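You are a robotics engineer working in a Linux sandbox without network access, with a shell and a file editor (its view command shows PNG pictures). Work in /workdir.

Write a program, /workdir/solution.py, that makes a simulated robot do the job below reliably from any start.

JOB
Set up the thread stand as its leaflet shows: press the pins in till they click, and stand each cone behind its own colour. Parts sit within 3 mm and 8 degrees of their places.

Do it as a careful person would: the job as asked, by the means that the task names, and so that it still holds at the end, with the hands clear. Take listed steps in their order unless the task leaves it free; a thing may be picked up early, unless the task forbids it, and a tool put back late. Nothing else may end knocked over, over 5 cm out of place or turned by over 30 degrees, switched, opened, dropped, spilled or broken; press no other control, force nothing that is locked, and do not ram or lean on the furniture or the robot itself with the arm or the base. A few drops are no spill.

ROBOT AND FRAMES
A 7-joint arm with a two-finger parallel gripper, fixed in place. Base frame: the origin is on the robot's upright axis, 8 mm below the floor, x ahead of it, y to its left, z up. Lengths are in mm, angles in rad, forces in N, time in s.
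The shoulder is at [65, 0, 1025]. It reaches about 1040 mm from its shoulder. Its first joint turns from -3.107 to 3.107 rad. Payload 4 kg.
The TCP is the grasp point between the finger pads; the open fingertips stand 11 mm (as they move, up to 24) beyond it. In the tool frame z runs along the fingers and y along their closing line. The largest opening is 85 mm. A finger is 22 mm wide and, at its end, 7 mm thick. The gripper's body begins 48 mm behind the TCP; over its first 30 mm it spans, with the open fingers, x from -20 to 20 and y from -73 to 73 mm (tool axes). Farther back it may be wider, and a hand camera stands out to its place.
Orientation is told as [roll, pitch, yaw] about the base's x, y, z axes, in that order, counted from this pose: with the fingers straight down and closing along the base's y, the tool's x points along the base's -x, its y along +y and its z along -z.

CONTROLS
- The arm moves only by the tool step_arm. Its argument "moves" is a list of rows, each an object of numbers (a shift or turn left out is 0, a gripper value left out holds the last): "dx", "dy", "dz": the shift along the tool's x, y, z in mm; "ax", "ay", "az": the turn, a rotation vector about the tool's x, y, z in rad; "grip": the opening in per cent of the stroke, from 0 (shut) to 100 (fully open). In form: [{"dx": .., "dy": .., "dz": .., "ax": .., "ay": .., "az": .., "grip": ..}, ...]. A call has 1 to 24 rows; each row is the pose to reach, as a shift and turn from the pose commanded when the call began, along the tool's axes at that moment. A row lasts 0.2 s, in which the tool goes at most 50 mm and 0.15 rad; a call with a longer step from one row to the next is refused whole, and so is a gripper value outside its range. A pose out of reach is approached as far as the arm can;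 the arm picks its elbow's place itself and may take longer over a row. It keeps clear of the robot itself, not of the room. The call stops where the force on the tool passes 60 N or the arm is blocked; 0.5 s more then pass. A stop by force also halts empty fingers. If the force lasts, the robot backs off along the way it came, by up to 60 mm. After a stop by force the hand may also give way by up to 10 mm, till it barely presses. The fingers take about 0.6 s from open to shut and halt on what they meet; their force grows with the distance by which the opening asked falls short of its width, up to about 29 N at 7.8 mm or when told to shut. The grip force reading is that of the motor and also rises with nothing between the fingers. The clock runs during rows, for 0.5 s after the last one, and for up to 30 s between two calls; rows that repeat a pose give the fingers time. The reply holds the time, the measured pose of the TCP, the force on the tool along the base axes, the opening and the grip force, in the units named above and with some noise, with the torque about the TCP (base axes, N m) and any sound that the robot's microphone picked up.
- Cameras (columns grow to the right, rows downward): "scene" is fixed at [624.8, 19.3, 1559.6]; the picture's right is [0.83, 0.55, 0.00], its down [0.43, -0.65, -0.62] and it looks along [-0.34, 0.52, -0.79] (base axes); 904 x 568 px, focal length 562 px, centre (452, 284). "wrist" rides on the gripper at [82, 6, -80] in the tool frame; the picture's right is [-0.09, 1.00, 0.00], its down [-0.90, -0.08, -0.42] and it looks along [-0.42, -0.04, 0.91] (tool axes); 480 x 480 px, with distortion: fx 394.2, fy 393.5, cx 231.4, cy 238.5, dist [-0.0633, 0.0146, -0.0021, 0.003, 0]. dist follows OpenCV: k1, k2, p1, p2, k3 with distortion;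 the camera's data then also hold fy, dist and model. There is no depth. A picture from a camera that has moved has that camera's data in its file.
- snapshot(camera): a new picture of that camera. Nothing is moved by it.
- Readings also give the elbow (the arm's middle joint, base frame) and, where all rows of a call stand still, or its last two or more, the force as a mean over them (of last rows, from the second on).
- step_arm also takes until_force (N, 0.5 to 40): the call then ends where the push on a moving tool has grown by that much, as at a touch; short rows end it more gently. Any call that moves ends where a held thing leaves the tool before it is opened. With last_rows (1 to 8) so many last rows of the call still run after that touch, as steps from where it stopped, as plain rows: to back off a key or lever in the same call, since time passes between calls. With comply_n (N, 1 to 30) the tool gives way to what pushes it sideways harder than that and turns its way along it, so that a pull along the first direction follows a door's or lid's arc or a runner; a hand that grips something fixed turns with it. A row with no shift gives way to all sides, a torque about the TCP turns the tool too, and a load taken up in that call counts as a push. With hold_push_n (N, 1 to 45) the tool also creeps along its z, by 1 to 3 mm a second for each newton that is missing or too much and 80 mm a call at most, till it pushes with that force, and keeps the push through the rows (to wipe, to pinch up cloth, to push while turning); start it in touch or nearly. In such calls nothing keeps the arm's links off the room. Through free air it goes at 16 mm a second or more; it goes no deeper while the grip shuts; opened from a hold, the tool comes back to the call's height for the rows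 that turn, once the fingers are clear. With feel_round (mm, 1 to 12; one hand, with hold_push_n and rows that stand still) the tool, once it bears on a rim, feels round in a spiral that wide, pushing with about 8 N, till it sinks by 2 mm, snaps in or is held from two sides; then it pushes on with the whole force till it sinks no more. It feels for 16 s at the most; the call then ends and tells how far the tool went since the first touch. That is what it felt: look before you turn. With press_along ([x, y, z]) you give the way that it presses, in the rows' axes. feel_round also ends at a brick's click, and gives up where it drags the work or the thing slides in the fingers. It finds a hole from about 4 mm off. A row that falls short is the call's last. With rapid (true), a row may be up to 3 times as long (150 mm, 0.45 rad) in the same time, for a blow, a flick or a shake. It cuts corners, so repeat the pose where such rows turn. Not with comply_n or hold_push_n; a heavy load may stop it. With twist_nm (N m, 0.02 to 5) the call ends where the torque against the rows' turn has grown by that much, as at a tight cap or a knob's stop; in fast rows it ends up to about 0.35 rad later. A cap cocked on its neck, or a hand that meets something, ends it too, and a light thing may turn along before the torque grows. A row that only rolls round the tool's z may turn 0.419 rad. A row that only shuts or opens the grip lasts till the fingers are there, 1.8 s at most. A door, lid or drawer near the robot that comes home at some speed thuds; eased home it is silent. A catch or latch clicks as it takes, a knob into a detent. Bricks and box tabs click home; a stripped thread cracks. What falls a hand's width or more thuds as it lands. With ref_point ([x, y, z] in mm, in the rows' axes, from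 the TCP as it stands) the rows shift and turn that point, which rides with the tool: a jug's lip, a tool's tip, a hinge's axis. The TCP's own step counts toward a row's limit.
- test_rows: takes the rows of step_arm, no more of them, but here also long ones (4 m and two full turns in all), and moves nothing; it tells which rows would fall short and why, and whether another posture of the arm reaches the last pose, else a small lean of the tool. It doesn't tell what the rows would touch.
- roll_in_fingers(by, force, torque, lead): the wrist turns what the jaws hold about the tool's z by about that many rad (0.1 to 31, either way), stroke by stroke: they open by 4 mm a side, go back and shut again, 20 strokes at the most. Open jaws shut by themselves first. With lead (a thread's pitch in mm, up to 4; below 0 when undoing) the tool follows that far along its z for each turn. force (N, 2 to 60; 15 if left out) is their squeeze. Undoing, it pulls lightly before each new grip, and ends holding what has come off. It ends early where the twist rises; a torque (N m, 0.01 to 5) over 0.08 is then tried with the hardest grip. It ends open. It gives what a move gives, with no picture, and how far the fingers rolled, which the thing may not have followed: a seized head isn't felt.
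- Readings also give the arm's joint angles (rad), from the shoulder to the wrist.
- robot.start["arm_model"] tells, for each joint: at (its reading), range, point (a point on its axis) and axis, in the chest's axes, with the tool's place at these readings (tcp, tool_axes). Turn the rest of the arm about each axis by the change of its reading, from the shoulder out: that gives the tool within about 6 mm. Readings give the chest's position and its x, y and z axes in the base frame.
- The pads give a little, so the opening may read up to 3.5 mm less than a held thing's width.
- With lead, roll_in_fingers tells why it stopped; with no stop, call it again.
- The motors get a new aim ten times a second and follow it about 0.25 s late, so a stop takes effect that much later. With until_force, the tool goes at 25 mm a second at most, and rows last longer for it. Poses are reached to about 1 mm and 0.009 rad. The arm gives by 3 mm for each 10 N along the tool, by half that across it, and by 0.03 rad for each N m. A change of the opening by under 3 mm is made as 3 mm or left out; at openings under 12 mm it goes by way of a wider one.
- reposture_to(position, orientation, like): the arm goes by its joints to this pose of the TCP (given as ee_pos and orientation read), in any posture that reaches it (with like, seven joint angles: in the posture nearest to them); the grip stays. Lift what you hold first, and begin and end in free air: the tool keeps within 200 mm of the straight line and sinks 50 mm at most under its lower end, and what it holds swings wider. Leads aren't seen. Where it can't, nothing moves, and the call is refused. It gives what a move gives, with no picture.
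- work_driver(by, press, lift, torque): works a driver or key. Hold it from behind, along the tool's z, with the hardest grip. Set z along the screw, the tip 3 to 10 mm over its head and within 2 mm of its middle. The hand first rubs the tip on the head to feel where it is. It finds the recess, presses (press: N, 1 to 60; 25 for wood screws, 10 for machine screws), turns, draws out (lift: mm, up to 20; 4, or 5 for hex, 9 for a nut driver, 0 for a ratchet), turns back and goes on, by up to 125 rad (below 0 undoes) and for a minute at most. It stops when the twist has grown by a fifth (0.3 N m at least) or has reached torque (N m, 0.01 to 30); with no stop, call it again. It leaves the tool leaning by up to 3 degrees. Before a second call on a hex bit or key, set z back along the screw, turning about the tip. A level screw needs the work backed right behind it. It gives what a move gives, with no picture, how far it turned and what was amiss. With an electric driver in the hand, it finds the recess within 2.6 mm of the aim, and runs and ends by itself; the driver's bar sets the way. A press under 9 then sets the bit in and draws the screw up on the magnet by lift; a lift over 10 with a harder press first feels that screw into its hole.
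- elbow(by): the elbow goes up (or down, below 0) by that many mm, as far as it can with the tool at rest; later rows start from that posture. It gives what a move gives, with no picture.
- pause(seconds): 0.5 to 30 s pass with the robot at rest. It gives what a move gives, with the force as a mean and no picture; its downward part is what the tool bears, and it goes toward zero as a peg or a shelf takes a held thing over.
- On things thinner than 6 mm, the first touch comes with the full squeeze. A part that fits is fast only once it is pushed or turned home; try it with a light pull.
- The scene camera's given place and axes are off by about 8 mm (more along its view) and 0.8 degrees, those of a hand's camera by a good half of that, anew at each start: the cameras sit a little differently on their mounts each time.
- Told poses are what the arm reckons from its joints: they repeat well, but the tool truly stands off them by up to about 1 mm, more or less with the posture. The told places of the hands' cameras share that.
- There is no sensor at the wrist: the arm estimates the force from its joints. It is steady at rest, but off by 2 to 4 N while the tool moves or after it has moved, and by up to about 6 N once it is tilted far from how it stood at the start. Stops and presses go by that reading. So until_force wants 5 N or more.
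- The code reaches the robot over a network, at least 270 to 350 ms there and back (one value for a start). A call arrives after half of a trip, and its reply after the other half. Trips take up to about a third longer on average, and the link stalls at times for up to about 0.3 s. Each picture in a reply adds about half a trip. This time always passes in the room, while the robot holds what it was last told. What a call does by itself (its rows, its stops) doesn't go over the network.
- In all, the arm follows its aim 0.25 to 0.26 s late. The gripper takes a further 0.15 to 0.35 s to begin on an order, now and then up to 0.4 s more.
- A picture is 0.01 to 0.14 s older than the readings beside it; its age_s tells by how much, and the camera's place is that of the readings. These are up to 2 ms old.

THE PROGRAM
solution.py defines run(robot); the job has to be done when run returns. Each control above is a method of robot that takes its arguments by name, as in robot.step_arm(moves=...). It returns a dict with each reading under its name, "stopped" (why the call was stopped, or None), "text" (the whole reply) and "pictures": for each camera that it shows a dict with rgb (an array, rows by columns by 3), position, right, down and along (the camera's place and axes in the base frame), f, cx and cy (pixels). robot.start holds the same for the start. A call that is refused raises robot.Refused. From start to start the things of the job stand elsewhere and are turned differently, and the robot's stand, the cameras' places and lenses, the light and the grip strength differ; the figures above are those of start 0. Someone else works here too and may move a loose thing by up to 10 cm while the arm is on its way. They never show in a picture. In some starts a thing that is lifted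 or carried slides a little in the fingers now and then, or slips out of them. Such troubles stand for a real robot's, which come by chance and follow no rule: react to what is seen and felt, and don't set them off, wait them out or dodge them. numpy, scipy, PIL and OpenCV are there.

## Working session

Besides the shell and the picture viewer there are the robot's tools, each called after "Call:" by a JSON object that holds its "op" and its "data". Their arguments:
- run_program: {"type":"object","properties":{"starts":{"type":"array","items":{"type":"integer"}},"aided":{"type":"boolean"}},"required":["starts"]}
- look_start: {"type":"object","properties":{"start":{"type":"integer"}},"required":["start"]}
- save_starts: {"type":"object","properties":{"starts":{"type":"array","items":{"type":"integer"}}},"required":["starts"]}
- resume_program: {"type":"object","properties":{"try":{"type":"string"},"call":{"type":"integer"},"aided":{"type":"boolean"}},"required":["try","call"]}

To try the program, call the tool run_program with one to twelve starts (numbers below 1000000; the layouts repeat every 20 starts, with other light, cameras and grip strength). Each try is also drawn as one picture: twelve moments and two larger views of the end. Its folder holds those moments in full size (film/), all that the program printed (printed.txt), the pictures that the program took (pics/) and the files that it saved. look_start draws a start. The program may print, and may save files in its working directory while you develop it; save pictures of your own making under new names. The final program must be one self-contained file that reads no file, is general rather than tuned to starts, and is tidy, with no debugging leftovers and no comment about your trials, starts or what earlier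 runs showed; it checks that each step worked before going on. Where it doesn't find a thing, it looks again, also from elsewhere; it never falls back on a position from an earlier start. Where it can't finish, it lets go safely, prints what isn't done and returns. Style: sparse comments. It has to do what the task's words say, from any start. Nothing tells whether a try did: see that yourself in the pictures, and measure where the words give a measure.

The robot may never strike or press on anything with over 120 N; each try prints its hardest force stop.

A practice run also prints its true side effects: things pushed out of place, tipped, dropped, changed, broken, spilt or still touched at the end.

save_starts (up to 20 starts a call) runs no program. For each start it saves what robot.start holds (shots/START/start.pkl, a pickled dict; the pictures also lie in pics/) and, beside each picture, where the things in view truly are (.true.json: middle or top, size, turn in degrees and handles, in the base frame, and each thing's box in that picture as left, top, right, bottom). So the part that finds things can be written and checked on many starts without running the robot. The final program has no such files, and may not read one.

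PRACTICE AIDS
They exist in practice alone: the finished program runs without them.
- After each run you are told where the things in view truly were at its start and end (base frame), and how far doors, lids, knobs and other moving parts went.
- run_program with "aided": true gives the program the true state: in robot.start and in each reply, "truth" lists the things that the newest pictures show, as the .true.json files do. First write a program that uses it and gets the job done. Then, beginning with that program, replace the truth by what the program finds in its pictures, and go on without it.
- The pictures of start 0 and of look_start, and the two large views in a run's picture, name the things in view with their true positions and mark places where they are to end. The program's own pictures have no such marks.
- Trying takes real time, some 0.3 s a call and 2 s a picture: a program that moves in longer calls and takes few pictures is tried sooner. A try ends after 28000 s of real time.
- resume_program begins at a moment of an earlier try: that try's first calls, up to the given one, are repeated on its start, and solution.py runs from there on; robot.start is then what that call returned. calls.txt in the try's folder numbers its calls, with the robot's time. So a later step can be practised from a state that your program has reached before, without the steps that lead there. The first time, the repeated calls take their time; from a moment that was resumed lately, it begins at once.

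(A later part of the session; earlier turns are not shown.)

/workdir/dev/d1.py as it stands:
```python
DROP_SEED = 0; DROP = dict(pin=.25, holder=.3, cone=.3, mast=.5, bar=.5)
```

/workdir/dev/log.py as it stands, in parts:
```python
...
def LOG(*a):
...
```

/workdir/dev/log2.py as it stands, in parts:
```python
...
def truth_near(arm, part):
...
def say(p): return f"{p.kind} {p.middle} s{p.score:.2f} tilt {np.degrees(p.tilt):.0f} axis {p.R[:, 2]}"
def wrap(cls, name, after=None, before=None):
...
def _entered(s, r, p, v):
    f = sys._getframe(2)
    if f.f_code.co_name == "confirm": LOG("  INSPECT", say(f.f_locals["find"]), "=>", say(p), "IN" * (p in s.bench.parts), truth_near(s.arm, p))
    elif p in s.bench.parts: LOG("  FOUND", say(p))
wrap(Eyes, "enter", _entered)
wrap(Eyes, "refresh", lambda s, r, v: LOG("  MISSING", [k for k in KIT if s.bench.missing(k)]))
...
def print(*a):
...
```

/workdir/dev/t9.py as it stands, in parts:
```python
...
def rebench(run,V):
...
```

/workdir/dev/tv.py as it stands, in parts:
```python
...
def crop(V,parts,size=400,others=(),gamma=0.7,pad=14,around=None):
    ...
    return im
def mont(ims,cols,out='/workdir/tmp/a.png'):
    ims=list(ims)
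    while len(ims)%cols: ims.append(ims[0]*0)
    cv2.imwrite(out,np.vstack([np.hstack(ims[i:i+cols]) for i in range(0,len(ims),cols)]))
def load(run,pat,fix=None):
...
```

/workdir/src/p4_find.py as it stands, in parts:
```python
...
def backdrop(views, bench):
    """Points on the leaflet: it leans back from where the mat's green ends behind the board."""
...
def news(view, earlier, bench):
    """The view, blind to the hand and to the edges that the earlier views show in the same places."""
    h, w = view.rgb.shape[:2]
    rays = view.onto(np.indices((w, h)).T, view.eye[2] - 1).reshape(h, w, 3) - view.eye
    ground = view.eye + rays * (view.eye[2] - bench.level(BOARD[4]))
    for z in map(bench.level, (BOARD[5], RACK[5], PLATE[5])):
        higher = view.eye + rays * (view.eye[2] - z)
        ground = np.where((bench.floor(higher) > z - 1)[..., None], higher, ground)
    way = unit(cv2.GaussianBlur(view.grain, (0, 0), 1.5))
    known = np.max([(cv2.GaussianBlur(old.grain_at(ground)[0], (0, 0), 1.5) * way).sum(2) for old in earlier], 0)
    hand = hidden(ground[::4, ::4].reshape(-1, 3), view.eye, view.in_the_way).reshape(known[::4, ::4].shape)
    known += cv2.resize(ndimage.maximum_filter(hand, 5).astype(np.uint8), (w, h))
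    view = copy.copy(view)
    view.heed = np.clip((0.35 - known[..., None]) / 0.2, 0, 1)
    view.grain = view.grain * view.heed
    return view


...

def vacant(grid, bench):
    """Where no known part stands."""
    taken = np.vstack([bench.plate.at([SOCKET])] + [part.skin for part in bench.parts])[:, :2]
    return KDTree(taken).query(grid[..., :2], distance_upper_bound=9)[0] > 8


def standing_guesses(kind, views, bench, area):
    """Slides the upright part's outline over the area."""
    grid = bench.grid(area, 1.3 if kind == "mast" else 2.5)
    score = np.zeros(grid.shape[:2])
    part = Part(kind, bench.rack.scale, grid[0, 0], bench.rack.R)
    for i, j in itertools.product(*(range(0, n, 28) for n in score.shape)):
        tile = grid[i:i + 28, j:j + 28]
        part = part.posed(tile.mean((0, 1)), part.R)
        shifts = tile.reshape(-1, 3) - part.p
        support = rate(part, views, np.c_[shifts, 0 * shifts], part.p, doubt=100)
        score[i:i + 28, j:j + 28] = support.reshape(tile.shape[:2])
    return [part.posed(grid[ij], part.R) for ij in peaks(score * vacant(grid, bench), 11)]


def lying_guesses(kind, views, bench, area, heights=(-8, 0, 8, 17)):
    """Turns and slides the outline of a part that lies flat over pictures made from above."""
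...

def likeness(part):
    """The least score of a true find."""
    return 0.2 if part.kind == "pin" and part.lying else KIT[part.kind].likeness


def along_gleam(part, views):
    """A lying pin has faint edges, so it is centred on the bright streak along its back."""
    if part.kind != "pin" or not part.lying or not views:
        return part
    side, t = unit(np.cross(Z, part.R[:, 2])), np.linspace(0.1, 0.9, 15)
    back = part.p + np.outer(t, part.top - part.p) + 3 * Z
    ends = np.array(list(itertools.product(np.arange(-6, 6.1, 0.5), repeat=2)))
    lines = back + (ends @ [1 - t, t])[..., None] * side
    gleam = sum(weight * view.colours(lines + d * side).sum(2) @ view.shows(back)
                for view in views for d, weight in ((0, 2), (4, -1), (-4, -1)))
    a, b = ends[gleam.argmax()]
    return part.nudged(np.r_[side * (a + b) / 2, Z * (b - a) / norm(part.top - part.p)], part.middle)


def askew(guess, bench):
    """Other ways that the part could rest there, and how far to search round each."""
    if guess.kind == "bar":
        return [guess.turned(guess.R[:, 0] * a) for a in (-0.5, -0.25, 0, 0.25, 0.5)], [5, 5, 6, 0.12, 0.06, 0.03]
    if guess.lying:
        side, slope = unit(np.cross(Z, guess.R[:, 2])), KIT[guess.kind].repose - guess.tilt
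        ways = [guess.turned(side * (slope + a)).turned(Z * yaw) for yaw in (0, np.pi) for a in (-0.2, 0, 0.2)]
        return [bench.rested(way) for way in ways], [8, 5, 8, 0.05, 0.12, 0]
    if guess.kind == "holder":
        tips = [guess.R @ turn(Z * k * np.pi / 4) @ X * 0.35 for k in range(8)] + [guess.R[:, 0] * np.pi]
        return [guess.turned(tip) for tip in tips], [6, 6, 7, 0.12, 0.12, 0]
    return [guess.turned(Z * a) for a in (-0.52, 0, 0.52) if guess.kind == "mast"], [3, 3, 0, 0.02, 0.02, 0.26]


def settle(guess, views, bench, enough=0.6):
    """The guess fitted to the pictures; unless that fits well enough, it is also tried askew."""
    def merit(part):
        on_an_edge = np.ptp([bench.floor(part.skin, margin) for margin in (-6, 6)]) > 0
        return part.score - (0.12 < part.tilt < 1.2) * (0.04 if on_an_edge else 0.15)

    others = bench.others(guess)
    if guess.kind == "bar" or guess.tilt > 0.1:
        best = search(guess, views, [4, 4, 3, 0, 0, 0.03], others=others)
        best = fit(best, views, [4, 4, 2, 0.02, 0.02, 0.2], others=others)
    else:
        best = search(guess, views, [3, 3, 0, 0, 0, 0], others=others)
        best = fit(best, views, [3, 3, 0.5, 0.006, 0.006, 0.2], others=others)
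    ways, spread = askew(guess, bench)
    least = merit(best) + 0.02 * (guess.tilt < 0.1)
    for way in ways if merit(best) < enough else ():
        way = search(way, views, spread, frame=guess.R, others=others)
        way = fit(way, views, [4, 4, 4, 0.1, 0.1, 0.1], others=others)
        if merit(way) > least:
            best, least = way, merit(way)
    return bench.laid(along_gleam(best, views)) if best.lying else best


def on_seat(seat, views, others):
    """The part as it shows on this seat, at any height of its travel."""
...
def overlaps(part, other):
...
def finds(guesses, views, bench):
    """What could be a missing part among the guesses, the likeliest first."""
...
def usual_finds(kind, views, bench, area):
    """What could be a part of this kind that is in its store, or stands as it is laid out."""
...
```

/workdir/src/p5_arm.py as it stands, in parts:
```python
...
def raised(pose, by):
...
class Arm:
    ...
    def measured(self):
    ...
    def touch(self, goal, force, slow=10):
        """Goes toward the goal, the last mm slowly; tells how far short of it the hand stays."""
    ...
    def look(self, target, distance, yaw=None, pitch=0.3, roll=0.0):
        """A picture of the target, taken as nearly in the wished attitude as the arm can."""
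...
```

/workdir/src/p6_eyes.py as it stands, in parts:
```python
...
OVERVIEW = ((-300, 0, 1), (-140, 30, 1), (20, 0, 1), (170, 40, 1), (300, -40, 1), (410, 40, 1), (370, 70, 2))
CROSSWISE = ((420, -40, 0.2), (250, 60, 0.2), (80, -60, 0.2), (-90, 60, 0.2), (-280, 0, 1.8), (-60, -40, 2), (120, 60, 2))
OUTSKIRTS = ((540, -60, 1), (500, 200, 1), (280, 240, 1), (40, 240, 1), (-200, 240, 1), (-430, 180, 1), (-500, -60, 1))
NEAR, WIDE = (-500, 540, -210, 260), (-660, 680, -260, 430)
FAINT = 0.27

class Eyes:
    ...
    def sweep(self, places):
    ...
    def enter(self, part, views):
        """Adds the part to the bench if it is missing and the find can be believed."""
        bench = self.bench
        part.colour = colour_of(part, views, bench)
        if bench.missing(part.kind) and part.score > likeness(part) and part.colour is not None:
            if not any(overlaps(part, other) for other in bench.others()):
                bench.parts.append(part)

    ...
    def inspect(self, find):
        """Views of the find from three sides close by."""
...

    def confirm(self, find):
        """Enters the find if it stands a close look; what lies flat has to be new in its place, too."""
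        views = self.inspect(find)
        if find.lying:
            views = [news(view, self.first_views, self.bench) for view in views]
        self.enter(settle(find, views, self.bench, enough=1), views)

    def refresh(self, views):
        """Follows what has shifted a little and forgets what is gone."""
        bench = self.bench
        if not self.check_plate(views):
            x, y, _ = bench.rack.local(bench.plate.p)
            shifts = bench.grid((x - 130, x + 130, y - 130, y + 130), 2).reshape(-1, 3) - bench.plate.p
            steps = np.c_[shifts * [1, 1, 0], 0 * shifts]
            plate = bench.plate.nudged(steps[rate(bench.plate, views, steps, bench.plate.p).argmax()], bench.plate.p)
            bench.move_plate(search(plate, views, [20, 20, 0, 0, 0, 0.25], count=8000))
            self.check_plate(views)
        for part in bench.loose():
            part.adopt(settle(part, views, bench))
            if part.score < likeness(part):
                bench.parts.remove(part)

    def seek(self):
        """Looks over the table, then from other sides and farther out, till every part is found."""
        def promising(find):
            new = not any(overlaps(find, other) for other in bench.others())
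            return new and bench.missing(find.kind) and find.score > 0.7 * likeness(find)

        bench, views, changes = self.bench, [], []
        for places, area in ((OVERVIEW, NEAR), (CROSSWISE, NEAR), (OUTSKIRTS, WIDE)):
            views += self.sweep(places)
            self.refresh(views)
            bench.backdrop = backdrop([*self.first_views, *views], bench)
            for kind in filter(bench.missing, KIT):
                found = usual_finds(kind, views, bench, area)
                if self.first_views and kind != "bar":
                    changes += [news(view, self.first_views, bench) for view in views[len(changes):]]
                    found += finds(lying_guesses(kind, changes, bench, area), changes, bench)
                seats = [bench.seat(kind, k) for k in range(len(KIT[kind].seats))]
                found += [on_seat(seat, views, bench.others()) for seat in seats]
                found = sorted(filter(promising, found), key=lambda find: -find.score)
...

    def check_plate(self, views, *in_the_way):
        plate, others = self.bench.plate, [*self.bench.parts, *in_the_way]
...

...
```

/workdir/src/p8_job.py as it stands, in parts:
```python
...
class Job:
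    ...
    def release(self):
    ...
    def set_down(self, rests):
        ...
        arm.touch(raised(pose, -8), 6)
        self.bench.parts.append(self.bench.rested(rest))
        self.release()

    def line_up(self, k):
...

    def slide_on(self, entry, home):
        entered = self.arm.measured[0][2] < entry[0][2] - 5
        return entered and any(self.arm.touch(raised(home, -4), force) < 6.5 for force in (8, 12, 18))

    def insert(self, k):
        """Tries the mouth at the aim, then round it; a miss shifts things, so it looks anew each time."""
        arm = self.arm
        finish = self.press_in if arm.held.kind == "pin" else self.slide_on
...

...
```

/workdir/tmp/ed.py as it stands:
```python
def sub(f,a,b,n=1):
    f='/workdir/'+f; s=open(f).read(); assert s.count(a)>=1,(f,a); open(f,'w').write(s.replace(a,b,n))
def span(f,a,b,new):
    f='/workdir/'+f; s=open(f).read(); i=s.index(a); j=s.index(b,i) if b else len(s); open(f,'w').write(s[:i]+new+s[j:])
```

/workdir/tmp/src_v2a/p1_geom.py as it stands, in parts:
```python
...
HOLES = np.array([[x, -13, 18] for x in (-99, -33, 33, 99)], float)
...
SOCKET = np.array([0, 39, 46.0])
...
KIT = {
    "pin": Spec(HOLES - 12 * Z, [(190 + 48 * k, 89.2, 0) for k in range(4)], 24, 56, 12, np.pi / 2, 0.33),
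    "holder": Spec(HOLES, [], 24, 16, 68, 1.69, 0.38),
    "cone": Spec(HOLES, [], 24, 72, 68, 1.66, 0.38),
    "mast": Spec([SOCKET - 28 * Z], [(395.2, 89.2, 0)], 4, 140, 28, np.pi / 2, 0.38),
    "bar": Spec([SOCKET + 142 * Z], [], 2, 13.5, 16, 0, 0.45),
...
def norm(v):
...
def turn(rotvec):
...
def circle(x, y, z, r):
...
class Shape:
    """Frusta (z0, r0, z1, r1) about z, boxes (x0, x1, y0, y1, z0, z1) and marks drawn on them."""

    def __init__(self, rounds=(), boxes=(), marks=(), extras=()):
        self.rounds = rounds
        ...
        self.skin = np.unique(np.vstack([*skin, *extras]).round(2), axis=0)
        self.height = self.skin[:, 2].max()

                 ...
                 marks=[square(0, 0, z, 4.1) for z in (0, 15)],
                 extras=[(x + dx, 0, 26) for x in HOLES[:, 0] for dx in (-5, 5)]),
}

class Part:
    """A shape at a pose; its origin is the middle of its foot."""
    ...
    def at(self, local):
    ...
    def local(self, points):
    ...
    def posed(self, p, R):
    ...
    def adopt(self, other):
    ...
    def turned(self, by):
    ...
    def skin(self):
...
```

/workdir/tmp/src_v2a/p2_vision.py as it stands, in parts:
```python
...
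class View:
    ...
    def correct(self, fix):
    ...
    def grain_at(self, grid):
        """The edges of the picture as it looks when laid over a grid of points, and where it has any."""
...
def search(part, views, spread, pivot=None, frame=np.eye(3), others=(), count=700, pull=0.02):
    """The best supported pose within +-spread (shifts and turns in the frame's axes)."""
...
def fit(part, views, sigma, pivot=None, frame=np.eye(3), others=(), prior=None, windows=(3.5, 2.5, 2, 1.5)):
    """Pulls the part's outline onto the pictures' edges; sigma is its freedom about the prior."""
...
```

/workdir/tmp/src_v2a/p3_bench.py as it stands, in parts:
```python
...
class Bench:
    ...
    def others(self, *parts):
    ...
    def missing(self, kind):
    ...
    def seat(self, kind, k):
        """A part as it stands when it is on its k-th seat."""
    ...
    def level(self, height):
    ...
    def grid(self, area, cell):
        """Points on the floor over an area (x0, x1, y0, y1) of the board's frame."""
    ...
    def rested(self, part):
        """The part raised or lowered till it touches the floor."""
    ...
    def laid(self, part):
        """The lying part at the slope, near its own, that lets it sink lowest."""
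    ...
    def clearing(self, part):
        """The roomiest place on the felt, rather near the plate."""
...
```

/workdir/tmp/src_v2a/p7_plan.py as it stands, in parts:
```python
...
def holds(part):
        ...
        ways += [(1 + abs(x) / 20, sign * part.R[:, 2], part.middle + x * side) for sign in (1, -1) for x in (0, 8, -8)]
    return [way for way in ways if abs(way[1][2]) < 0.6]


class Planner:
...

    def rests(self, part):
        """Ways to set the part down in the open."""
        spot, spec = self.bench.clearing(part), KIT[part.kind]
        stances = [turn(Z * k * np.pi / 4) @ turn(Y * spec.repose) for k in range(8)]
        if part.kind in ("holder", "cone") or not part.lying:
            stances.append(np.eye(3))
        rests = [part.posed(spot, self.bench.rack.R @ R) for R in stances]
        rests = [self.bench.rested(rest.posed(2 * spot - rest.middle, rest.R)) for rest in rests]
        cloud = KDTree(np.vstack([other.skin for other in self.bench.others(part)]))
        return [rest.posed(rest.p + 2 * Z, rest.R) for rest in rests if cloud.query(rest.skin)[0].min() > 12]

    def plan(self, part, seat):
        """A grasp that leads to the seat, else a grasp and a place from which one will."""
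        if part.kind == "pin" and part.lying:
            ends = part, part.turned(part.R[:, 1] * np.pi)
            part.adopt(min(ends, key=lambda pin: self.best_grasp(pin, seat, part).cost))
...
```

```bash
cd /workdir && python - <<'E'
import sys; sys.path.insert(0,'/workdir/tmp')
from ed import *
span('src/p4_find.py','def vacant(','def standing_guesses','''def vacant(grid, bench):
    """Where no known part stands, on this side of the leaflet."""
    taken = np.vstack([bench.plate.at([SOCKET])] + [part.skin for part in bench.parts])[:, :2]
    foot, spots = (bench.rack.local(p) for p in (bench.backdrop[bench.backdrop[:, 2] < bench.level(-5)], grid))
    in_front = spots[..., 1] < np.interp(spots[..., 0], foot[:, 0], foot[:, 1]) + 10
    return in_front & (KDTree(taken).query(grid[..., :2], distance_upper_bound=9)[0] > 8)


''')
sub('src/p4_find.py','''    known = np.max([(cv2.GaussianBlur(old.grain_at(ground)[0], (0, 0), 1.5) * way).sum(2) for old in earlier], 0)
''','''    known = np.zeros((h, w), np.float32)
    for old in earlier:
        known = np.maximum(known, (cv2.GaussianBlur(old.grain_at(ground)[0], (0, 0), 1.5) * way).sum(2))
''')
span('src/p4_find.py','def likeness(','def along_gleam','''def likeness(part):
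    """The least score of a true find."""
    return KIT[part.kind].likeness - 0.13 * part.lying


def surplus(part):
    return part.score - likeness(part)


''')
span('src/p6_eyes.py','    def confirm(','    def refresh','''    def close_look(self, find):
        """The find as it shows close by, and those views; what lies flat has to be new in its place."""
        views = self.inspect(find)
        if find.lying:
            views = [news(view, self.first_views, self.bench) for view in views]
        return settle(find, views, self.bench, enough=1), views

''')
sub('src/p6_eyes.py','''            if part.score < likeness(part):
                bench.parts.remove(part)''','''            if surplus(part) < 2 * SURE * part.lying:
                bench.parts.remove(part)''')
sub('src/p6_eyes.py','FAINT = 0.27','FAINT, SURE = 0.27, 0.08')
sub('src/p6_eyes.py','part.score > likeness(part) and part.colour','surplus(part) > 0 and part.colour')
span('src/p6_eyes.py','    def seek(','    def check_plate','''    def candidates(self, kind, views, area):
        bench = self.bench
        found = usual_finds(kind, views, bench, area)
        found += [on_seat(bench.seat(kind, k), views, bench.others()) for k in range(len(KIT[kind].seats))]
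        if kind != "bar":
            changes = [news(view, self.first_views, bench) for view in views]
            found += finds(lying_guesses(kind, changes, bench, area), changes, bench)
        return sorted(found, key=surplus, reverse=True)

    def seek(self):
        """Looks over the table, then from other sides and farther out, till every part is found."""
        def promising(find):
            known = bench.others() + [part for part, _ in doubtful if part.kind == find.kind]
            return bench.missing(find.kind) and surplus(find) > -SURE and not any(overlaps(find, o) for o in known)

        bench, views, doubtful = self.bench, [], []
        for places, area in ((OVERVIEW, NEAR), (CROSSWISE, NEAR), (OUTSKIRTS, WIDE)):
            views += self.sweep(places)
            self.refresh(views)
            bench.backdrop = backdrop([*self.first_views, *views], bench)
            for kind in filter(bench.missing, KIT):
                found = filter(promising, self.candidates(kind, views, area))
                for part, close in map(self.close_look, itertools.islice(found, bench.missing(kind) + 2)):
                    if surplus(part) > SURE:
                        self.enter(part, close)
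                    else:
                        doubtful.append((part, close))
            if not any(map(bench.missing, KIT)):
                return
        for part, close in sorted(doubtful, key=lambda look: -surplus(look[0])):
            self.enter(part, close)

''')
sub('dev/log2.py','''    if f.f_code.co_name == "confirm": LOG("  INSPECT", say(f.f_locals["find"]), "=>", say(p), "IN" * (p in s.bench.parts), truth_near(s.arm, p))
    elif p in s.bench.parts: LOG("  FOUND", say(p))''','''    if p in s.bench.parts: LOG("  FOUND", say(p))
wrap(Eyes, "close_look", lambda s, r, f: LOG("  INSPECT", say(f), "=>", say(r[0]), truth_near(s.arm, r[0])))''')
E
python tmp/lg.py 018_start2 14 20 2>/dev/null | grep "INSTALL\|PLAN\|PRINT\|INSPECT\|grip<pick\|check_loose c" | cut -c1-200 | head -40
```

```text
INSTALL cone 2 cpu 195
 PLAN cost 1.91 w 43.0/58.0 toolz [0.15 0.25 -0.96] uv [-228.34 74.24 22.55] REST cone [163.99 719.66 777.62] s0.47 tilt 95 axis [-0.78 -0.62 -0.09]
 fit check_loose cone score 0.44 mid [207.33 765.27 775.85] dfoot [-0.69 0.73 0.22] dtop [-0.03 1.11 0.46] tilt 95.3
 grip<pick<install 3 t840.0 p[204.6,763.8,788.9] e[0.4 0.14 -0.14] F[-0.1,-1.2,0.8] w44.9 
INSTALL cone 2 cpu 207
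 PLAN cost 1.64 w 44.5/59.5 toolz [-0.06 0.12 -0.99] uv [-220. 10. 23.35] REST cone [163.99 719.66 777.62] s0.45 tilt 95 axis [-0.78 -0.62 -0.09]
 fit check_loose cone score 0.49 mid [160.67 718.64 776.67] dfoot [-3.97 -1.21 1.4 ] dtop [-2.67 -0.82 -0.61] tilt 97.7
 PLAN cost 2.23 w 39.6/54.6 toolz [0.15 0.25 -0.96] uv [-221.3 6.65 23.76] REST cone [163.99 719.66 777.62] s0.49 tilt 95 axis [-0.78 -0.62 -0.09]
 fit check_loose cone score 0.42 mid [160.39 718.39 776.96] dfoot [-0.98 -0.54 0.69] dtop [0.4 0.03 -0.1 ] tilt 98.1
 grip<pick<install 3 t884.0 p[148.0,735.4,786.6] e[0.11 -0.4 -0.49] F[1.3,-0.7,0.3] w42.1 
INSTALL cone 2 cpu 226
 PLAN cost 1.44 w 44.5/59.5 toolz [0.53 0.41 -0.74] uv [-220. 10. 22.67] None
 fit check_loose cone score 0.43 mid [161.19 717.07 776.02] dfoot [-3.21 -2.11 0.62] dtop [-2.4 -3.07 0.18] tilt 95.4
 PLAN cost 1.43 w 44.5/59.5 toolz [0.52 0.42 -0.74] uv [-219.69 6.06 23.08] None
 fit check_loose cone score 0.45 mid [161.07 716.96 776.36] dfoot [-0.09 -0.13 0.23] dtop [-0.15 -0.08 0.45] tilt 95.2
 grip<pick<install 3 t914.4 p[152.4,709.9,787.4] e[0.26 0.13 0.81] F[3.4,-1.3,0.9] w43.9 
PRINT Looking again: the cone did not go onto its seat.
INSTALL cone 2 cpu 238
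 PLAN cost 1.53 w 44.5/59.5 toolz [0.52 0.42 -0.74] uv [-220.39 -44.35 22.6 ] None
 fit check_loose cone score 0.50 mid [118.93 684.33 775.93] dfoot [-3.54 -3.23 0.14] dtop [-3.73 -3.07 0.64] tilt 95.2
 PLAN cost 1.44 w 44.5/59.5 toolz [0.52 0.42 -0.74] uv [-220.15 -49.33 23. ] None
 fit check_loose cone score 0.47 mid [118.82 684.47 776.22] dfoot [-0.09 0.11 0.26] dtop [-0.14 0.17 0.32] tilt 95.2
 grip<pick<install 3 t1254.8 p[109.9,677.1,786.3] e[0.08 -0.24 -0.14] F[1.8,-0.2,-0.5] w43.7 
PRINT Looking again: the cone did not go onto its seat.
INSTALL cone 2 cpu 249
 PLAN cost 1.48 w 44.5/59.5 toolz [0.53 0.41 -0.74] uv [-219.55 -43.29 22.67] None
 fit check_loose cone score 0.53 mid [120.1 684.64 775.91] dfoot [-3.88 -2.69 0.28] dtop [-3.66 -2.97 0.31] tilt 95.1
 PLAN cost 1.42 w 44.5/59.5 toolz [0.52 0.42 -0.74] uv [-219.66 -48.18 22.98] None
 fit check_loose cone score 0.47 mid [119.85 684.3 776.05] dfoot [-0.22 -0.39 0.22] dtop [-0.27 -0.3 0.07] tilt 95.2
 grip<pick<install 3 t1599.3 p[111.2,676.9,786.5] e[0.37 -0.28 0.25] F[1.4,0.2,1.7] w43.7 
PRINT Looking again: the cone did not go onto its seat.
INSTALL cone 2 cpu 262
 PLAN cost 1.52 w 44.5/59.5 toolz [0.52 0.42 -0.74] uv [-218.24 -43.51 22.52] None
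 fit check_loose cone score 0.46 mid [121.12 683.47 775.84] dfoot [-3.32 -2.91 0.2 ] dtop [-3.4 -2.86 0.55] tilt 95.2
 PLAN cost 1.44 w 44.5/59.5 toolz [0.52 0.42 -0.74] uv [-218.05 -48.1 22.91] None
 fit check_loose cone score 0.45 mid [121.17 683.17 776.26] dfoot [0.05 -0.36 0.76] dtop [0.04 -0.24 0.07] tilt 95.6
 grip<pick<install 3 t1944.0 p[111.8,676.4,786.6] e[-0.31 0.39 0.21] F[3.4,0.4,0.5] w44.4 
PRINT Looking again: the cone did not go onto its seat.
INSTALL cone 2 cpu 273
 PLAN cost 0.44 w 41.0/56.0 toolz [0.13 0.35 -0.93] uv [-228.2 30.62 55.94] None
```

```bash
cd /workdir && python - <<'E'
import sys; sys.path.insert(0,'/workdir/tmp')
from ed import *
span('src/p8_job.py','    def slide_on(self','    def insert(','''    def slide_on(self, entry, home):
        """Tells whether the part went in at the mouth and on down to its seat."""
        pushes = (8, 2.5), (12, 2.5), (18, 2 + 0.1 * (entry[0][2] - home[0][2]))
        entered = self.arm.measured[0][2] < entry[0][2] - 5
        return entered and any(self.arm.touch(raised(home, -4), force) < 4 + slack for force, slack in pushes)

''')
E
grep -n -B8 "INSPECT bar" runs/018*/log.txt | grep "INSPECT\|_inspect" | cut -c1-60,150-260
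```

```text
runs/018_start2/log.txt-2940-v223_inspect
runs/018_start2/log.txt-2942-v224_inspect
runs/018_start2/log.txt-2944-v225_inspect
runs/018_start2/log.txt:2945:  INSPECT bar [300.25 407.49 76is [-0.    0.03  1.  ] IN [300.0, 401.0, 763.0] tilt 90 yaw -7.0 truth-mine [-0.3  -5.97 -4.14]
runs/018_start5/log.txt-969-v156_inspect
runs/018_start5/log.txt-971-v157_inspect
runs/018_start5/log.txt-973-v158_inspect
runs/018_start5/log.txt:974:  INSPECT bar [371.54 172.34 761s [-0.01 -0.06  1.  ] IN [367.0, 172.0, 755.0] tilt 94 yaw -81.0 truth-mine [-3.93  0.28 -6.14]
```

```bash
cd /workdir/dev && cat > u5.py <<'E'
from tv import *
ims=[]
for V in load('018_start2','v22[345]*')+load('018_start5','v15[78]*')+load('022_start137','v0[56][90]_insp*')+load('022_start149','v081*'):
    t=[t for t in V.truth if 'bar' in t['name']][0]
    p=Part('bar',.96,t['centre'],turn(Z*np.radians(t['yaw'])))
    ims.append(crop(V,[Part('pin',1,[0,0,0])],340,around=p.at([[-105,0,0],[105,0,0]]),gamma=.9))
mont(ims,4)
E
OMP_NUM_THREADS=1 python u5.py
```

```text
(no output)
```

View /workdir/tmp/a.png

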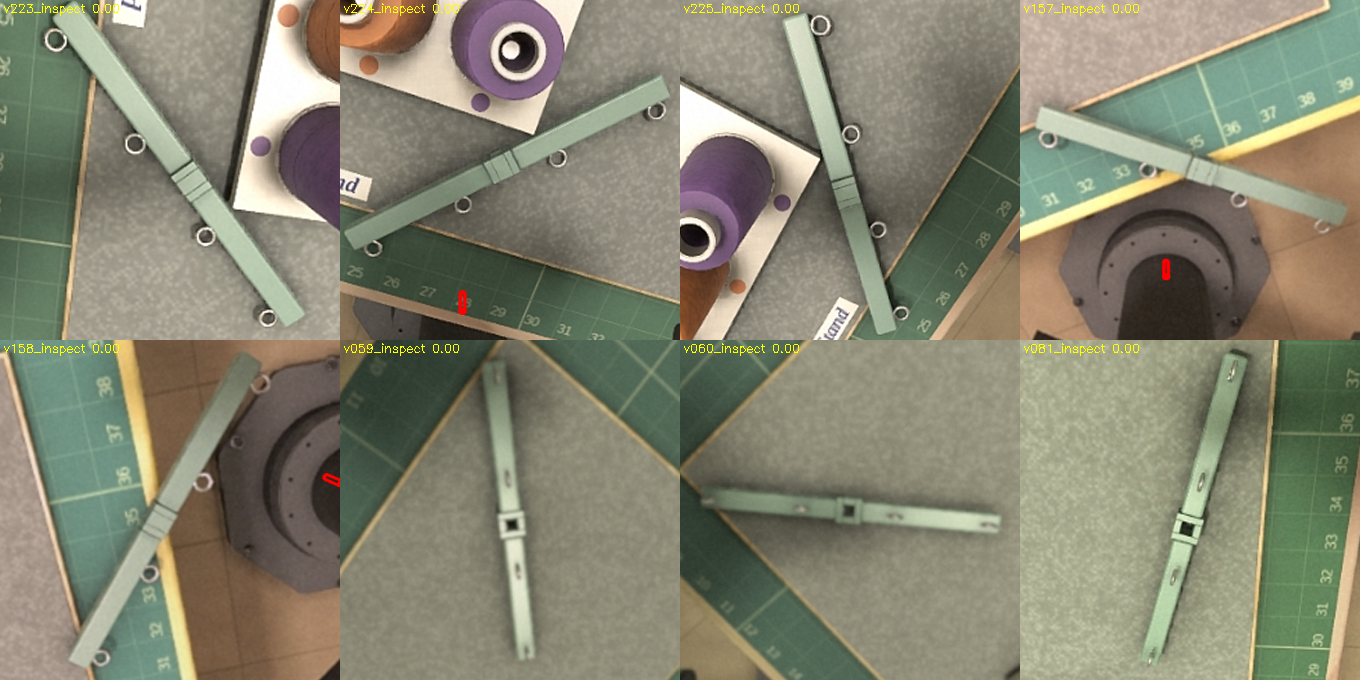

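```bash
cd /workdir && python - <<'E'
import sys; sys.path.insert(0,'/workdir/tmp')
from ed import *
sub('src/p1_geom.py','marks=(), extras=()):','marks=(), extras=(), height=None):')
sub('src/p1_geom.py','self.height = self.skin[:, 2].max()','self.height = height or self.skin[:, 2].max()')
sub('src/p1_geom.py','''for dx in (-5, 5)]),
''','''for dx in (-5, 5)], height=15),
    "eyelets": Shape(marks=[circle(x, 20.5, 0, r)[:, [0, 2, 1, 3, 5, 4]] for x in HOLES[:, 0] for r in (4.3, 6.5)],
                     extras=[(x, 0, 27) for x in HOLES[:, 0]]),
''')
sub('src/p4_find.py','''    return bench.laid(along_gleam(best, views)) if best.lying else best
''','''    if best.kind == "bar":
        return by_eyelets(best, views, bench, others)
    return bench.laid(along_gleam(best, views)) if best.lying else best
''')
sub('src/p4_find.py','''def askew(guess, bench):''','''def by_eyelets(bar, views, bench, others):
    """The bar on its side if its eyelets show next to it, else the bar as it is."""
    best, least = bar, 0.4
    for roll in () if bar.lying else (np.pi / 2, -np.pi / 2):
        side = bench.rested(bar.turned(bar.R[:, 0] * (roll - np.arcsin(bar.R[2, 1]))))
        side = fit(search(side, views, [3, 3, 3, 0, 0, 0], others=others), views, [3, 3, 3, 0.05, 0.05, 0.05], others=others)
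        rings = fit(Part("eyelets", side.scale, side.p, side.R), views, [1, 1, 1, 0.01, 0.01, 0.01])
        if rings.score > least:
            best, least = side, rings.score
    return best


def askew(guess, bench):''')
sub('src/p7_plan.py','''    return [way for way in ways if abs(way[1][2]) < 0.6]''','''    if part.lying and part.kind == "bar":
        ways += [(0, sign * part.R[:, 2], part.at([x, 0, 7])) for sign in (1, -1) for x in (-66, 66)]
    return [way for way in ways if abs(way[1][2]) < 0.6]''')
span('src/p7_plan.py','    def rests(self, part):','    def plan(','''    def rests(self, part):
        """Ways to set the part down in the open; a bar on its side is tipped upright on the rack."""
        bench = self.bench
        spot, stance = bench.clearing(part), turn(Y * KIT[part.kind].repose)
        if part.kind == "bar" and part.lying:
            spot, stance = bench.rack.at(np.mean(KIT["pin"].stores, 0)), turn(X * 0.55)
        stances = [turn(Z * k * np.pi / 4) @ stance for k in range(8)]
        if part.kind in ("holder", "cone") or not part.lying:
            stances.append(np.eye(3))
        rests = [part.posed(spot, bench.rack.R @ R) for R in stances]
        rests = [bench.rested(rest.posed(2 * spot - rest.middle, rest.R)) for rest in rests]
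        cloud = KDTree(np.vstack([bench.backdrop] + [other.skin for other in bench.others(part, bench.rack)]))
        return [rest.posed(rest.p + 2 * Z, rest.R) for rest in rests if cloud.query(rest.skin)[0].min() > 12]

''')
sub('src/p8_job.py','''        self.bench.parts.append(self.bench.rested(rest))
        self.release()
''','''        rest = self.bench.rested(rest)
        self.bench.parts.append(rest)
        self.release()
        rest.adopt(self.eyes.close_look(rest)[0])
''')
E
cd dev; cat > t16.py <<'E'
from t12 import *
import tv
_fit=tv.fit
def fit2(p,*a,**k):
    r=_fit(p,*a,**k)
    if p.kind=='eyelets': print('   rings %.2f'%r.score,(p.local(r.p)).round(1),end='')
    return r
tv.fit=fit2
for run,pat in (('018_start2','v22[345]*'),('018_start5','v15[678]*'),('022_start137','v0[56][901]_insp*'),('022_start149','v0[78][901]_insp*'),('018_start2','v2[12][6789012]_sweep*'),('022_start137','v0[01]?_sweep'),('022_start142','v0[01]?_sweep'),('022_start14','v0[01]?_sweep'),('016_start35','v0[01]?_sweep'))[int(sys.argv[1])::2]:
    Vs=load(run,pat)[-7:]; L=load(run,'v013*')[0]
    if not Vs[0].parts[2:]: 
        for V in Vs: V.correct(L.st['fix'])
    else: L=Vs[0]
    b,O=rebench(run,L); b.parts=[p for p in b.parts if p.kind!='bar']
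    g=lying_guesses('bar',Vs,b,NEAR); t=[t for V in Vs for t in V.truth if 'bar' in t['name']][0]
    k=int(np.argmin([norm(x.middle-t['centre']) for x in g])); f=settle(g[k],Vs,b,1)
    print(' ',run,k,'%.2f tilt %.0f'%(f.score,np.degrees(f.tilt)),t['tilt'],(t['centre']-f.at(Z*13.5)).round(1))
E
(OMP_NUM_THREADS=1 python t16.py 0 > ../tmp/o0 2>&1 & OMP_NUM_THREADS=1 python t16.py 1; wait; cat ../tmp/o0)
```

```text
   rings 0.15 [ 0.3  0.7 -1.4]   rings 0.47 [ 0.2  1.  -1.2]  018_start5 0 0.65 tilt 80 94 [ 3.5  1.  -1.5]
   rings 0.19 [ 0.3 -0.5 -1.4]   rings 0.24 [ 0.2  0.4 -0.4]  022_start149 0 0.66 tilt 1 0 [0.7 1.1 0.3]
   rings 0.14 [-0.3  0.1 -2. ]   rings 0.19 [ 0.3 -0.7 -2.2]  022_start137 0 0.55 tilt 3 0 [ 0.1 -0.2 -1. ]
   rings 0.16 [ 0.5  0.3 -1.7]   rings 0.19 [-0.1 -0.  -1.3]  022_start14 0 0.69 tilt 1 0 [ 0.1 -0.4  1.4]
   rings 0.56 [ 0.  -0.7 -0.8]   rings 0.20 [ 0.3  0.5 -0.9]  018_start2 0 0.63 tilt 87 90 [-0.   0.4  1.1]
   rings 0.17 [ 0.4  0.4 -1.7]   rings 0.18 [-0.5  0.3 -1.6]  022_start137 0 0.56 tilt 2 0 [ 0.2  0.2 -0.3]
   rings 0.61 [-0.3  0.4 -0.9]   rings 0.22 [ 0.7 -2.1 -0.5]  018_start2 0 0.62 tilt 89 90 [-0.2 -0.2  0.9]
   rings 0.24 [ 0.3 -0.1 -3.1]   rings 0.25 [-0.2 -0.4 -1.6]  022_start142 0 0.63 tilt 1 0 [0.6 0.1 1.2]
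   rings 0.34 [-0.7 -0.4  0. ]   rings 0.24 [-0.2  2.5 -0.9]  016_start35 0 0.66 tilt 24 28 [ 0.6 -0.4  0.4]
```

```bash
cd /workdir && sed -i 's/circle(x, 20.5, 0, r)/circle(x, 19.7, 0, r)/' src/p1_geom.py && echo 'DROP_SEED = 1; DROP = dict(pin=.15, holder=.25, cone=.3, mast=.6, bar=1)' > dev/d1.py && ./mk.sh dev/log.py dev/log2.py dev/drop.py dev/d1.py && OMP_NUM_THREADS=1 python -c "import solution" && rm -f log.txt
```

```text
(no output)
```

Call:
{"op": "run_program", "data": {"starts": [200,201,203,207,211,213], "aided": true}}

```text
start 200: the program crashed; ended at 836 s after 340 calls; force stops 0; side effects: none; picture: runs/025_start200/film.png
truly, at the start (base frame, mm): cone holder middle [179.0, 503.0, 770.0], turned -151.0 degrees; pink thread cone middle [90.0, 840.0, 807.0], turned 155.0 degrees; cone holder middle [305.0, 661.0, 770.0], turned 97.0 degrees; teal thread cone middle [101.0, 687.0, 807.0], turned 127.0 degrees; cone holder middle [574.0, 470.0, 766.0], turned 94.0 degrees; orange thread cone middle [179.0, 741.0, 807.0], turned 145.0 degrees; cone holder middle [531.0, 372.0, 770.0], turned 50.0 degrees; purple thread cone middle [29.0, 745.0, 807.0], turned -81.0 degrees; square mast middle [588.0, 346.0, 842.0], turned -28.0 degrees; guide bar middle [438.0, 275.0, 768.0], turned -4.0 degrees; cone pin middle [466.0, 496.0, 793.0], turned 55.0 degrees; cone pin middle [498.0, 465.0, 793.0], turned 26.0 degrees; cone pin middle [529.0, 434.0, 793.0], turned -31.0 degrees; cone pin middle [561.0, 402.0, 793.0], turned 9.0 degrees; thread stand base middle [282.0, 561.0, 777.0], turned -45.0 degrees; thread stand project board middle [282.0, 561.0, 766.0], turned -45.0 degrees
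truly, at the end (base frame, mm): pink thread cone middle [203.0, 642.0, 849.0], turned -159.0 degrees; purple thread cone middle [339.0, 490.0, 823.0], turned -80.0 degrees; square mast middle [588.0, 346.0, 842.0], turned -28.0 degrees; guide bar middle [438.0, 275.0, 768.0], turned -4.0 degrees; thread stand leaflet middle [607.0, 711.0, 881.0], turned -39.0 degrees
Traceback (most recent call last):
  File "solution.py", line 1666, in run
    job.assemble()
    ~~~~~~~~~~~~^^
  File "solution.py", line 1653, in assemble
    self.eyes.seek()
    ~~~~~~~~~~~~~~^^
  File "solution.py", line 1262, in seek
    self.enter(part, close)
    ~~~~~~~~~~^^^^^^^^^^^^^
  File "solution.py", line 1725, in new
    r = old(self, *a, **k)
  File "solution.py", line 1176, in enter
    part.colour = colour_of(part, views, bench)
                  ~~~~~~~~~^^^^^^^^^^^^^^^^^^^^
  File "solution.py", line 734, in colour_of
    samples = np.vstack([view.colours(points[view.shows(points, near_sight(part, view, bench.others(part)))])
ValueError: need at least one array to concatenate

start 201: the program ran to its end; ended at 891 s after 303 calls; force stops 0; side effects: cones holder3 was dropped, not set down; picture: runs/025_start201/film.png
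truly, at the start (base frame, mm): cone holder middle [418.0, 557.0, 760.0], turned 44.0 degrees; pink thread cone middle [153.0, 740.0, 806.0], turned 163.0 degrees; cone holder middle [440.0, 485.0, 767.0], turned 132.0 degrees; teal thread cone middle [151.0, 551.0, 806.0], turned 37.0 degrees; cone holder middle [636.0, 327.0, 764.0], turned -2.0 degrees; orange thread cone middle [231.0, 650.0, 806.0], turned -70.0 degrees; cone holder middle [493.0, 101.0, 767.0], turned -104.0 degrees; purple thread cone middle [68.0, 670.0, 806.0], turned -99.0 degrees; square mast middle [650.0, 226.0, 842.0], turned -43.0 degrees; guide bar middle [589.0, 222.0, 766.0], turned -40.0 degrees; cone pin middle [513.0, 367.0, 791.0], turned -26.0 degrees; cone pin middle [545.0, 334.0, 791.0], turned 137.0 degrees; cone pin middle [577.0, 301.0, 791.0], turned -142.0 degrees; cone pin middle [609.0, 268.0, 791.0], turned 10.0 degrees; thread stand project board middle [325.0, 438.0, 763.0], turned -46.0 degrees; thread stand base middle [325.0, 438.0, 775.0], turned -46.0 degrees
truly, at the end (base frame, mm): cone holder middle [418.0, 557.0, 760.0], turned 44.0 degrees; pink thread cone middle [153.0, 740.0, 806.0], turned 163.0 degrees; cone holder middle [440.0, 485.0, 767.0], turned 132.0 degrees; teal thread cone middle [151.0, 550.0, 806.0], turned 37.0 degrees; cone holder middle [390.0, 421.0, 783.0], turned 66.0 degrees; orange thread cone middle [231.0, 649.0, 806.0], turned -70.0 degrees; cone holder middle [251.0, 498.0, 784.0], turned -104.0 degrees; purple thread cone middle [68.0, 670.0, 806.0], turned -99.0 degrees; square mast middle [650.0, 226.0, 842.0], turned -43.0 degrees; guide bar middle [589.0, 222.0, 766.0], turned -40.0 degrees; cone pin middle [250.0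, 497.0, 797.0], turned -27.0 degrees; cone pin middle [294.0, 452.0, 797.0], turned 150.0 degrees; cone pin middle [338.0, 407.0, 797.0], turned -127.0 degrees; cone pin middle [382.0, 361.0, 797.0], turned 17.0 degrees; thread stand leaflet middle [616.0, 598.0, 878.0], turned -54.0 degrees
Stopped: too many tries. Not in place: 3 x holder, 4 x cone, 1 x mast, 1 x bar.

start 203: the program ran to its end; ended at 1039 s after 393 calls; force stops 0; side effects: none; picture: runs/025_start203/film.png
truly, at the start (base frame, mm): cone holder middle [413.0, 137.0, 770.0], turned 158.0 degrees; pink thread cone middle [569.0, 599.0, 810.0], turned -37.0 degrees; cone holder middle [652.0, 105.0, 770.0], turned -27.0 degrees; teal thread cone middle [444.0, 491.0, 810.0], turned 105.0 degrees; cone holder middle [655.0, -144.0, 770.0], turned -111.0 degrees; orange thread cone middle [584.0, 475.0, 810.0], turned 14.0 degrees; cone holder middle [577.0, -73.0, 770.0], turned -108.0 degrees; purple thread cone middle [469.0, 578.0, 810.0], turned 2.0 degrees; square mast middle [626.0, -123.0, 847.0], turned 92.0 degrees; guide bar middle [408.0, 10.0, 769.0], turned -154.0 degrees; cone pin middle [618.0, 79.0, 795.0], turned -57.0 degrees; cone pin middle [620.0, 31.0, 795.0], turned -120.0 degrees; cone pin middle [622.0, -16.0, 795.0], turned 70.0 degrees; cone pin middle [624.0, -63.0, 795.0], turned 129.0 degrees; thread stand base middle [522.0, 262.0, 778.0], turned -88.0 degrees; thread stand project board middle [521.0, 262.0, 766.0], turned -88.0 degrees
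truly, at the end (base frame, mm): cone holder middle [508.0, 294.0, 788.0], turned 172.0 degrees; pink thread cone middle [569.0, 599.0, 810.0], turned -37.0 degrees; cone holder middle [505.0, 359.0, 788.0], turned -12.0 degrees; teal thread cone middle [444.0, 491.0, 810.0], turned 105.0 degrees; cone holder middle [655.0, -144.0, 770.0], turned -111.0 degrees; orange thread cone middle [584.0, 475.0, 810.0], turned 14.0 degrees; cone holder middle [510.0, 229.0, 788.0], turned -93.0 degrees; purple thread cone middle [469.0, 578.0, 810.0], turned 2.0 degrees; square mast middle [626.0, -123.0, 847.0], turned 92.0 degrees; guide bar middle [408.0, 11.0, 769.0], turned -154.0 degrees; cone pin middle [505.0, 359.0, 801.0], turned -39.0 degrees; cone pin middle [508.0, 294.0, 801.0], turned -26.0 degrees; cone pin middle [511.0, 229.0, 802.0], turned 66.0 degrees; cone pin middle [514.0, 164.0, 801.0], turned 125.0 degrees
Stopped: too many tries. Not in place: 1 x holder, 4 x cone, 1 x mast, 1 x bar.

start 207: the program ran to its end; ended at 2526 s after 839 calls; force stops 0; side effects: cones pink cone on the floor; picture: runs/025_start207/film.png
truly, at the start (base frame, mm): cone holder middle [163.0, 483.0, 764.0], turned 46.0 degrees; pink thread cone middle [129.0, 826.0, 804.0], turned 162.0 degrees; cone holder middle [347.0, 366.0, 764.0], turned 57.0 degrees; teal thread cone middle [105.0, 651.0, 804.0], turned -24.0 degrees; cone holder middle [561.0, 332.0, 764.0], turned 33.0 degrees; orange thread cone middle [206.0, 720.0, 804.0], turned -130.0 degrees; cone holder middle [577.0, 205.0, 764.0], turned 132.0 degrees; purple thread cone middle [42.0, 749.0, 804.0], turned -20.0 degrees; square mast middle [651.0, 311.0, 842.0], turned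 -47.0 degrees; guide bar middle [495.0, 212.0, 763.0], turned 95.0 degrees; cone pin middle [508.0, 456.0, 789.0], turned -50.0 degrees; cone pin middle [542.0, 422.0, 789.0], turned -120.0 degrees; cone pin middle [575.0, 388.0, 789.0], turned 63.0 degrees; cone pin middle [609.0, 354.0, 789.0], turned 121.0 degrees; thread stand base middle [313.0, 529.0, 772.0], turned -45.0 degrees; thread stand project board middle [312.0, 528.0, 760.0], turned -45.0 degrees
truly, at the end (base frame, mm): cone holder middle [234.0, 589.0, 782.0], turned 16.0 degrees; pink thread cone middle [129.0, 537.0, 24.0], turned 95.0 degrees; teal thread cone middle [281.0, 544.0, 822.0], turned -25.0 degrees; orange thread cone middle [326.0, 496.0, 822.0], turned -115.0 degrees; purple thread cone middle [371.0, 450.0, 822.0], turned -24.0 degrees; square mast middle [651.0, 311.0, 842.0], turned -47.0 degrees; guide bar middle [495.0, 212.0, 763.0], turned 95.0 degrees; cone pin middle [234.0, 590.0, 795.0], turned -51.0 degrees; thread stand leaflet middle [433.0, 811.0, 874.0], turned -43.0 degrees; thread stand project board middle [312.0, 528.0, 760.0], turned -45.0 degrees; thread stand base middle [312.0, 529.0, 772.0], turned -45.0 degrees
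Stopped: too many tries. Not in place: 1 x cone, 1 x mast, 1 x bar.

start 211: the program ran to its end; ended at 1058 s after 374 calls; force stops 0; side effects: cones holder2 was dropped, not set down; picture: runs/025_start211/film.png
truly, at the start (base frame, mm): cone holder middle [437.0, 547.0, 751.0], turned 149.0 degrees; pink thread cone middle [118.0, 724.0, 791.0], turned 167.0 degrees; cone holder middle [295.0, 286.0, 746.0], turned -75.0 degrees; teal thread cone middle [144.0, 604.0, 791.0], turned -146.0 degrees; cone holder middle [495.0, 239.0, 754.0], turned 4.0 degrees; orange thread cone middle [201.0, 655.0, 791.0], turned 149.0 degrees; cone holder middle [703.0, 286.0, 746.0], turned -136.0 degrees; purple thread cone middle [55.0, 672.0, 791.0], turned -30.0 degrees; square mast middle [620.0, 273.0, 827.0], turned 124.0 degrees; guide bar middle [549.0, 155.0, 752.0], turned -91.0 degrees; cone pin middle [496.0, 418.0, 777.0], turned 136.0 degrees; cone pin middle [530.0, 387.0, 777.0], turned -37.0 degrees; cone pin middle [563.0, 357.0, 777.0], turned 47.0 degrees; cone pin middle [596.0, 326.0, 777.0], turned -34.0 degrees; thread stand base middle [307.0, 476.0, 761.0], turned -42.0 degrees; thread stand project board middle [307.0, 476.0, 750.0], turned -42.0 degrees
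truly, at the end (base frame, mm): cone holder middle [390.0, 503.0, 752.0], turned 145.0 degrees; cone holder middle [266.0, 307.0, 745.0], turned -36.0 degrees; teal thread cone middle [144.0, 604.0, 791.0], turned -146.0 degrees; cone holder middle [277.0, 488.0, 771.0], turned 53.0 degrees; orange thread cone middle [201.0, 655.0, 791.0], turned 149.0 degrees; cone holder middle [230.0, 530.0, 771.0], turned -105.0 degrees; square mast middle [620.0, 273.0, 827.0], turned 124.0 degrees; guide bar middle [549.0, 155.0, 752.0], turned -91.0 degrees; cone pin middle [230.0, 530.0, 783.0], turned 136.0 degrees; cone pin middle [276.0, 488.0, 783.0], turned -83.0 degrees; cone pin middle [322.0, 446.0, 783.0], turned 47.0 degrees; cone pin middle [368.0, 404.0, 783.0], turned -35.0 degrees
Stopped: too many tries. Not in place: 2 x holder, 4 x cone, 1 x mast, 1 x bar.

start 213: the program ran to its end; ended at 926 s after 395 calls; force stops 0; side effects: none; picture: runs/025_start213/film.png
truly, at the start (base frame, mm): cone holder middle [382.0, 393.0, 752.0], turned 47.0 degrees; pink thread cone middle [32.0, 778.0, 790.0], turned 17.0 degrees; cone holder middle [304.0, 335.0, 752.0], turned 157.0 degrees; teal thread cone middle [66.0, 598.0, 790.0], turned -83.0 degrees; cone holder middle [569.0, 369.0, 752.0], turned 79.0 degrees; orange thread cone middle [146.0, 673.0, 790.0], turned 97.0 degrees; cone holder middle [542.0, 257.0, 752.0], turned -86.0 degrees; purple thread cone middle [1.0, 679.0, 790.0], turned -71.0 degrees; square mast middle [584.0, 298.0, 826.0], turned 137.0 degrees; guide bar middle [438.0, 199.0, 751.0], turned -65.0 degrees; cone pin middle [442.0, 430.0, 776.0], turned -112.0 degrees; cone pin middle [475.0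, 400.0, 776.0], turned 143.0 degrees; cone pin middle [508.0, 369.0, 776.0], turned 134.0 degrees; cone pin middle [541.0, 338.0, 776.0], turned -40.0 degrees; thread stand base middle [252.0, 491.0, 760.0], turned -43.0 degrees; thread stand project board middle [252.0, 491.0, 749.0], turned -43.0 degrees
truly, at the end (base frame, mm): pink thread cone middle [176.0, 546.0, 807.0], turned 59.0 degrees; teal thread cone middle [222.0, 505.0, 807.0], turned -83.0 degrees; orange thread cone middle [268.0, 461.0, 807.0], turned 127.0 degrees; purple thread cone middle [313.0, 420.0, 807.0], turned -72.0 degrees; square mast middle [262.0, 571.0, 744.0], turned 115.0 degrees; guide bar middle [438.0, 199.0, 751.0], turned -65.0 degrees
Stopped: too many tries. Not in place: 1 x mast, 1 x bar.
```

```bash
cd /workdir; python tmp/st.py '025*' | head -6; python tmp/ins.py '025*'
```

```text
025_start200 p1 p1 p1 p!? p1 h2 h1 h1 h1 c1 c1 c1 c!
025_start201 p1 p1 p1 p!? p!? p1 h1 h! h! h! h! h! h! h! h!!
025_start203 p1 p!? p4 p1 p3 h1 h1 h1 h! h! h! h! h! h! h! h!!
025_start207 p1 p1 p1 p1 h1 h! h1S h1 h1 c1 c1 c! c1S c! c! c! c! c! c! c! c!!
025_start211 p1 p!? p1 p1 p1 h! h1 h! h! h1S h! h! h! h! h! h! h! h!!
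025_start213 p1 p!? p1 p1 p1 h1 h1 h1S h1 c1 c1 c1S c1 m! m! m! m! m! m! m! m!!
('cone', 'lying', np.False_) 42 .40>.34 .34>.33 .28>.33 .32>.31 .41>.31 .35>.29 .33>.28 .34>.28 .28>.27 .35>.27 .38>.27 .24>.27 .26>.26 .29>.26
('cone', 'lying', np.True_) 1 .46>.35
('holder', 'lying', np.True_) 3 .37>.39 .51>.46 .71>.73
('holder', 'up', np.False_) 2 .37>.19 .32>.18
('holder', 'up', np.True_) 4 .67>.52 .75>.54 .68>.55 .75>.56
('mast', 'lying', np.True_) 1 .39>.41
('pin', 'lying', np.True_) 6 .45>.32 .29>.33 .56>.40 .49>.43 .52>.44 .51>.48
```

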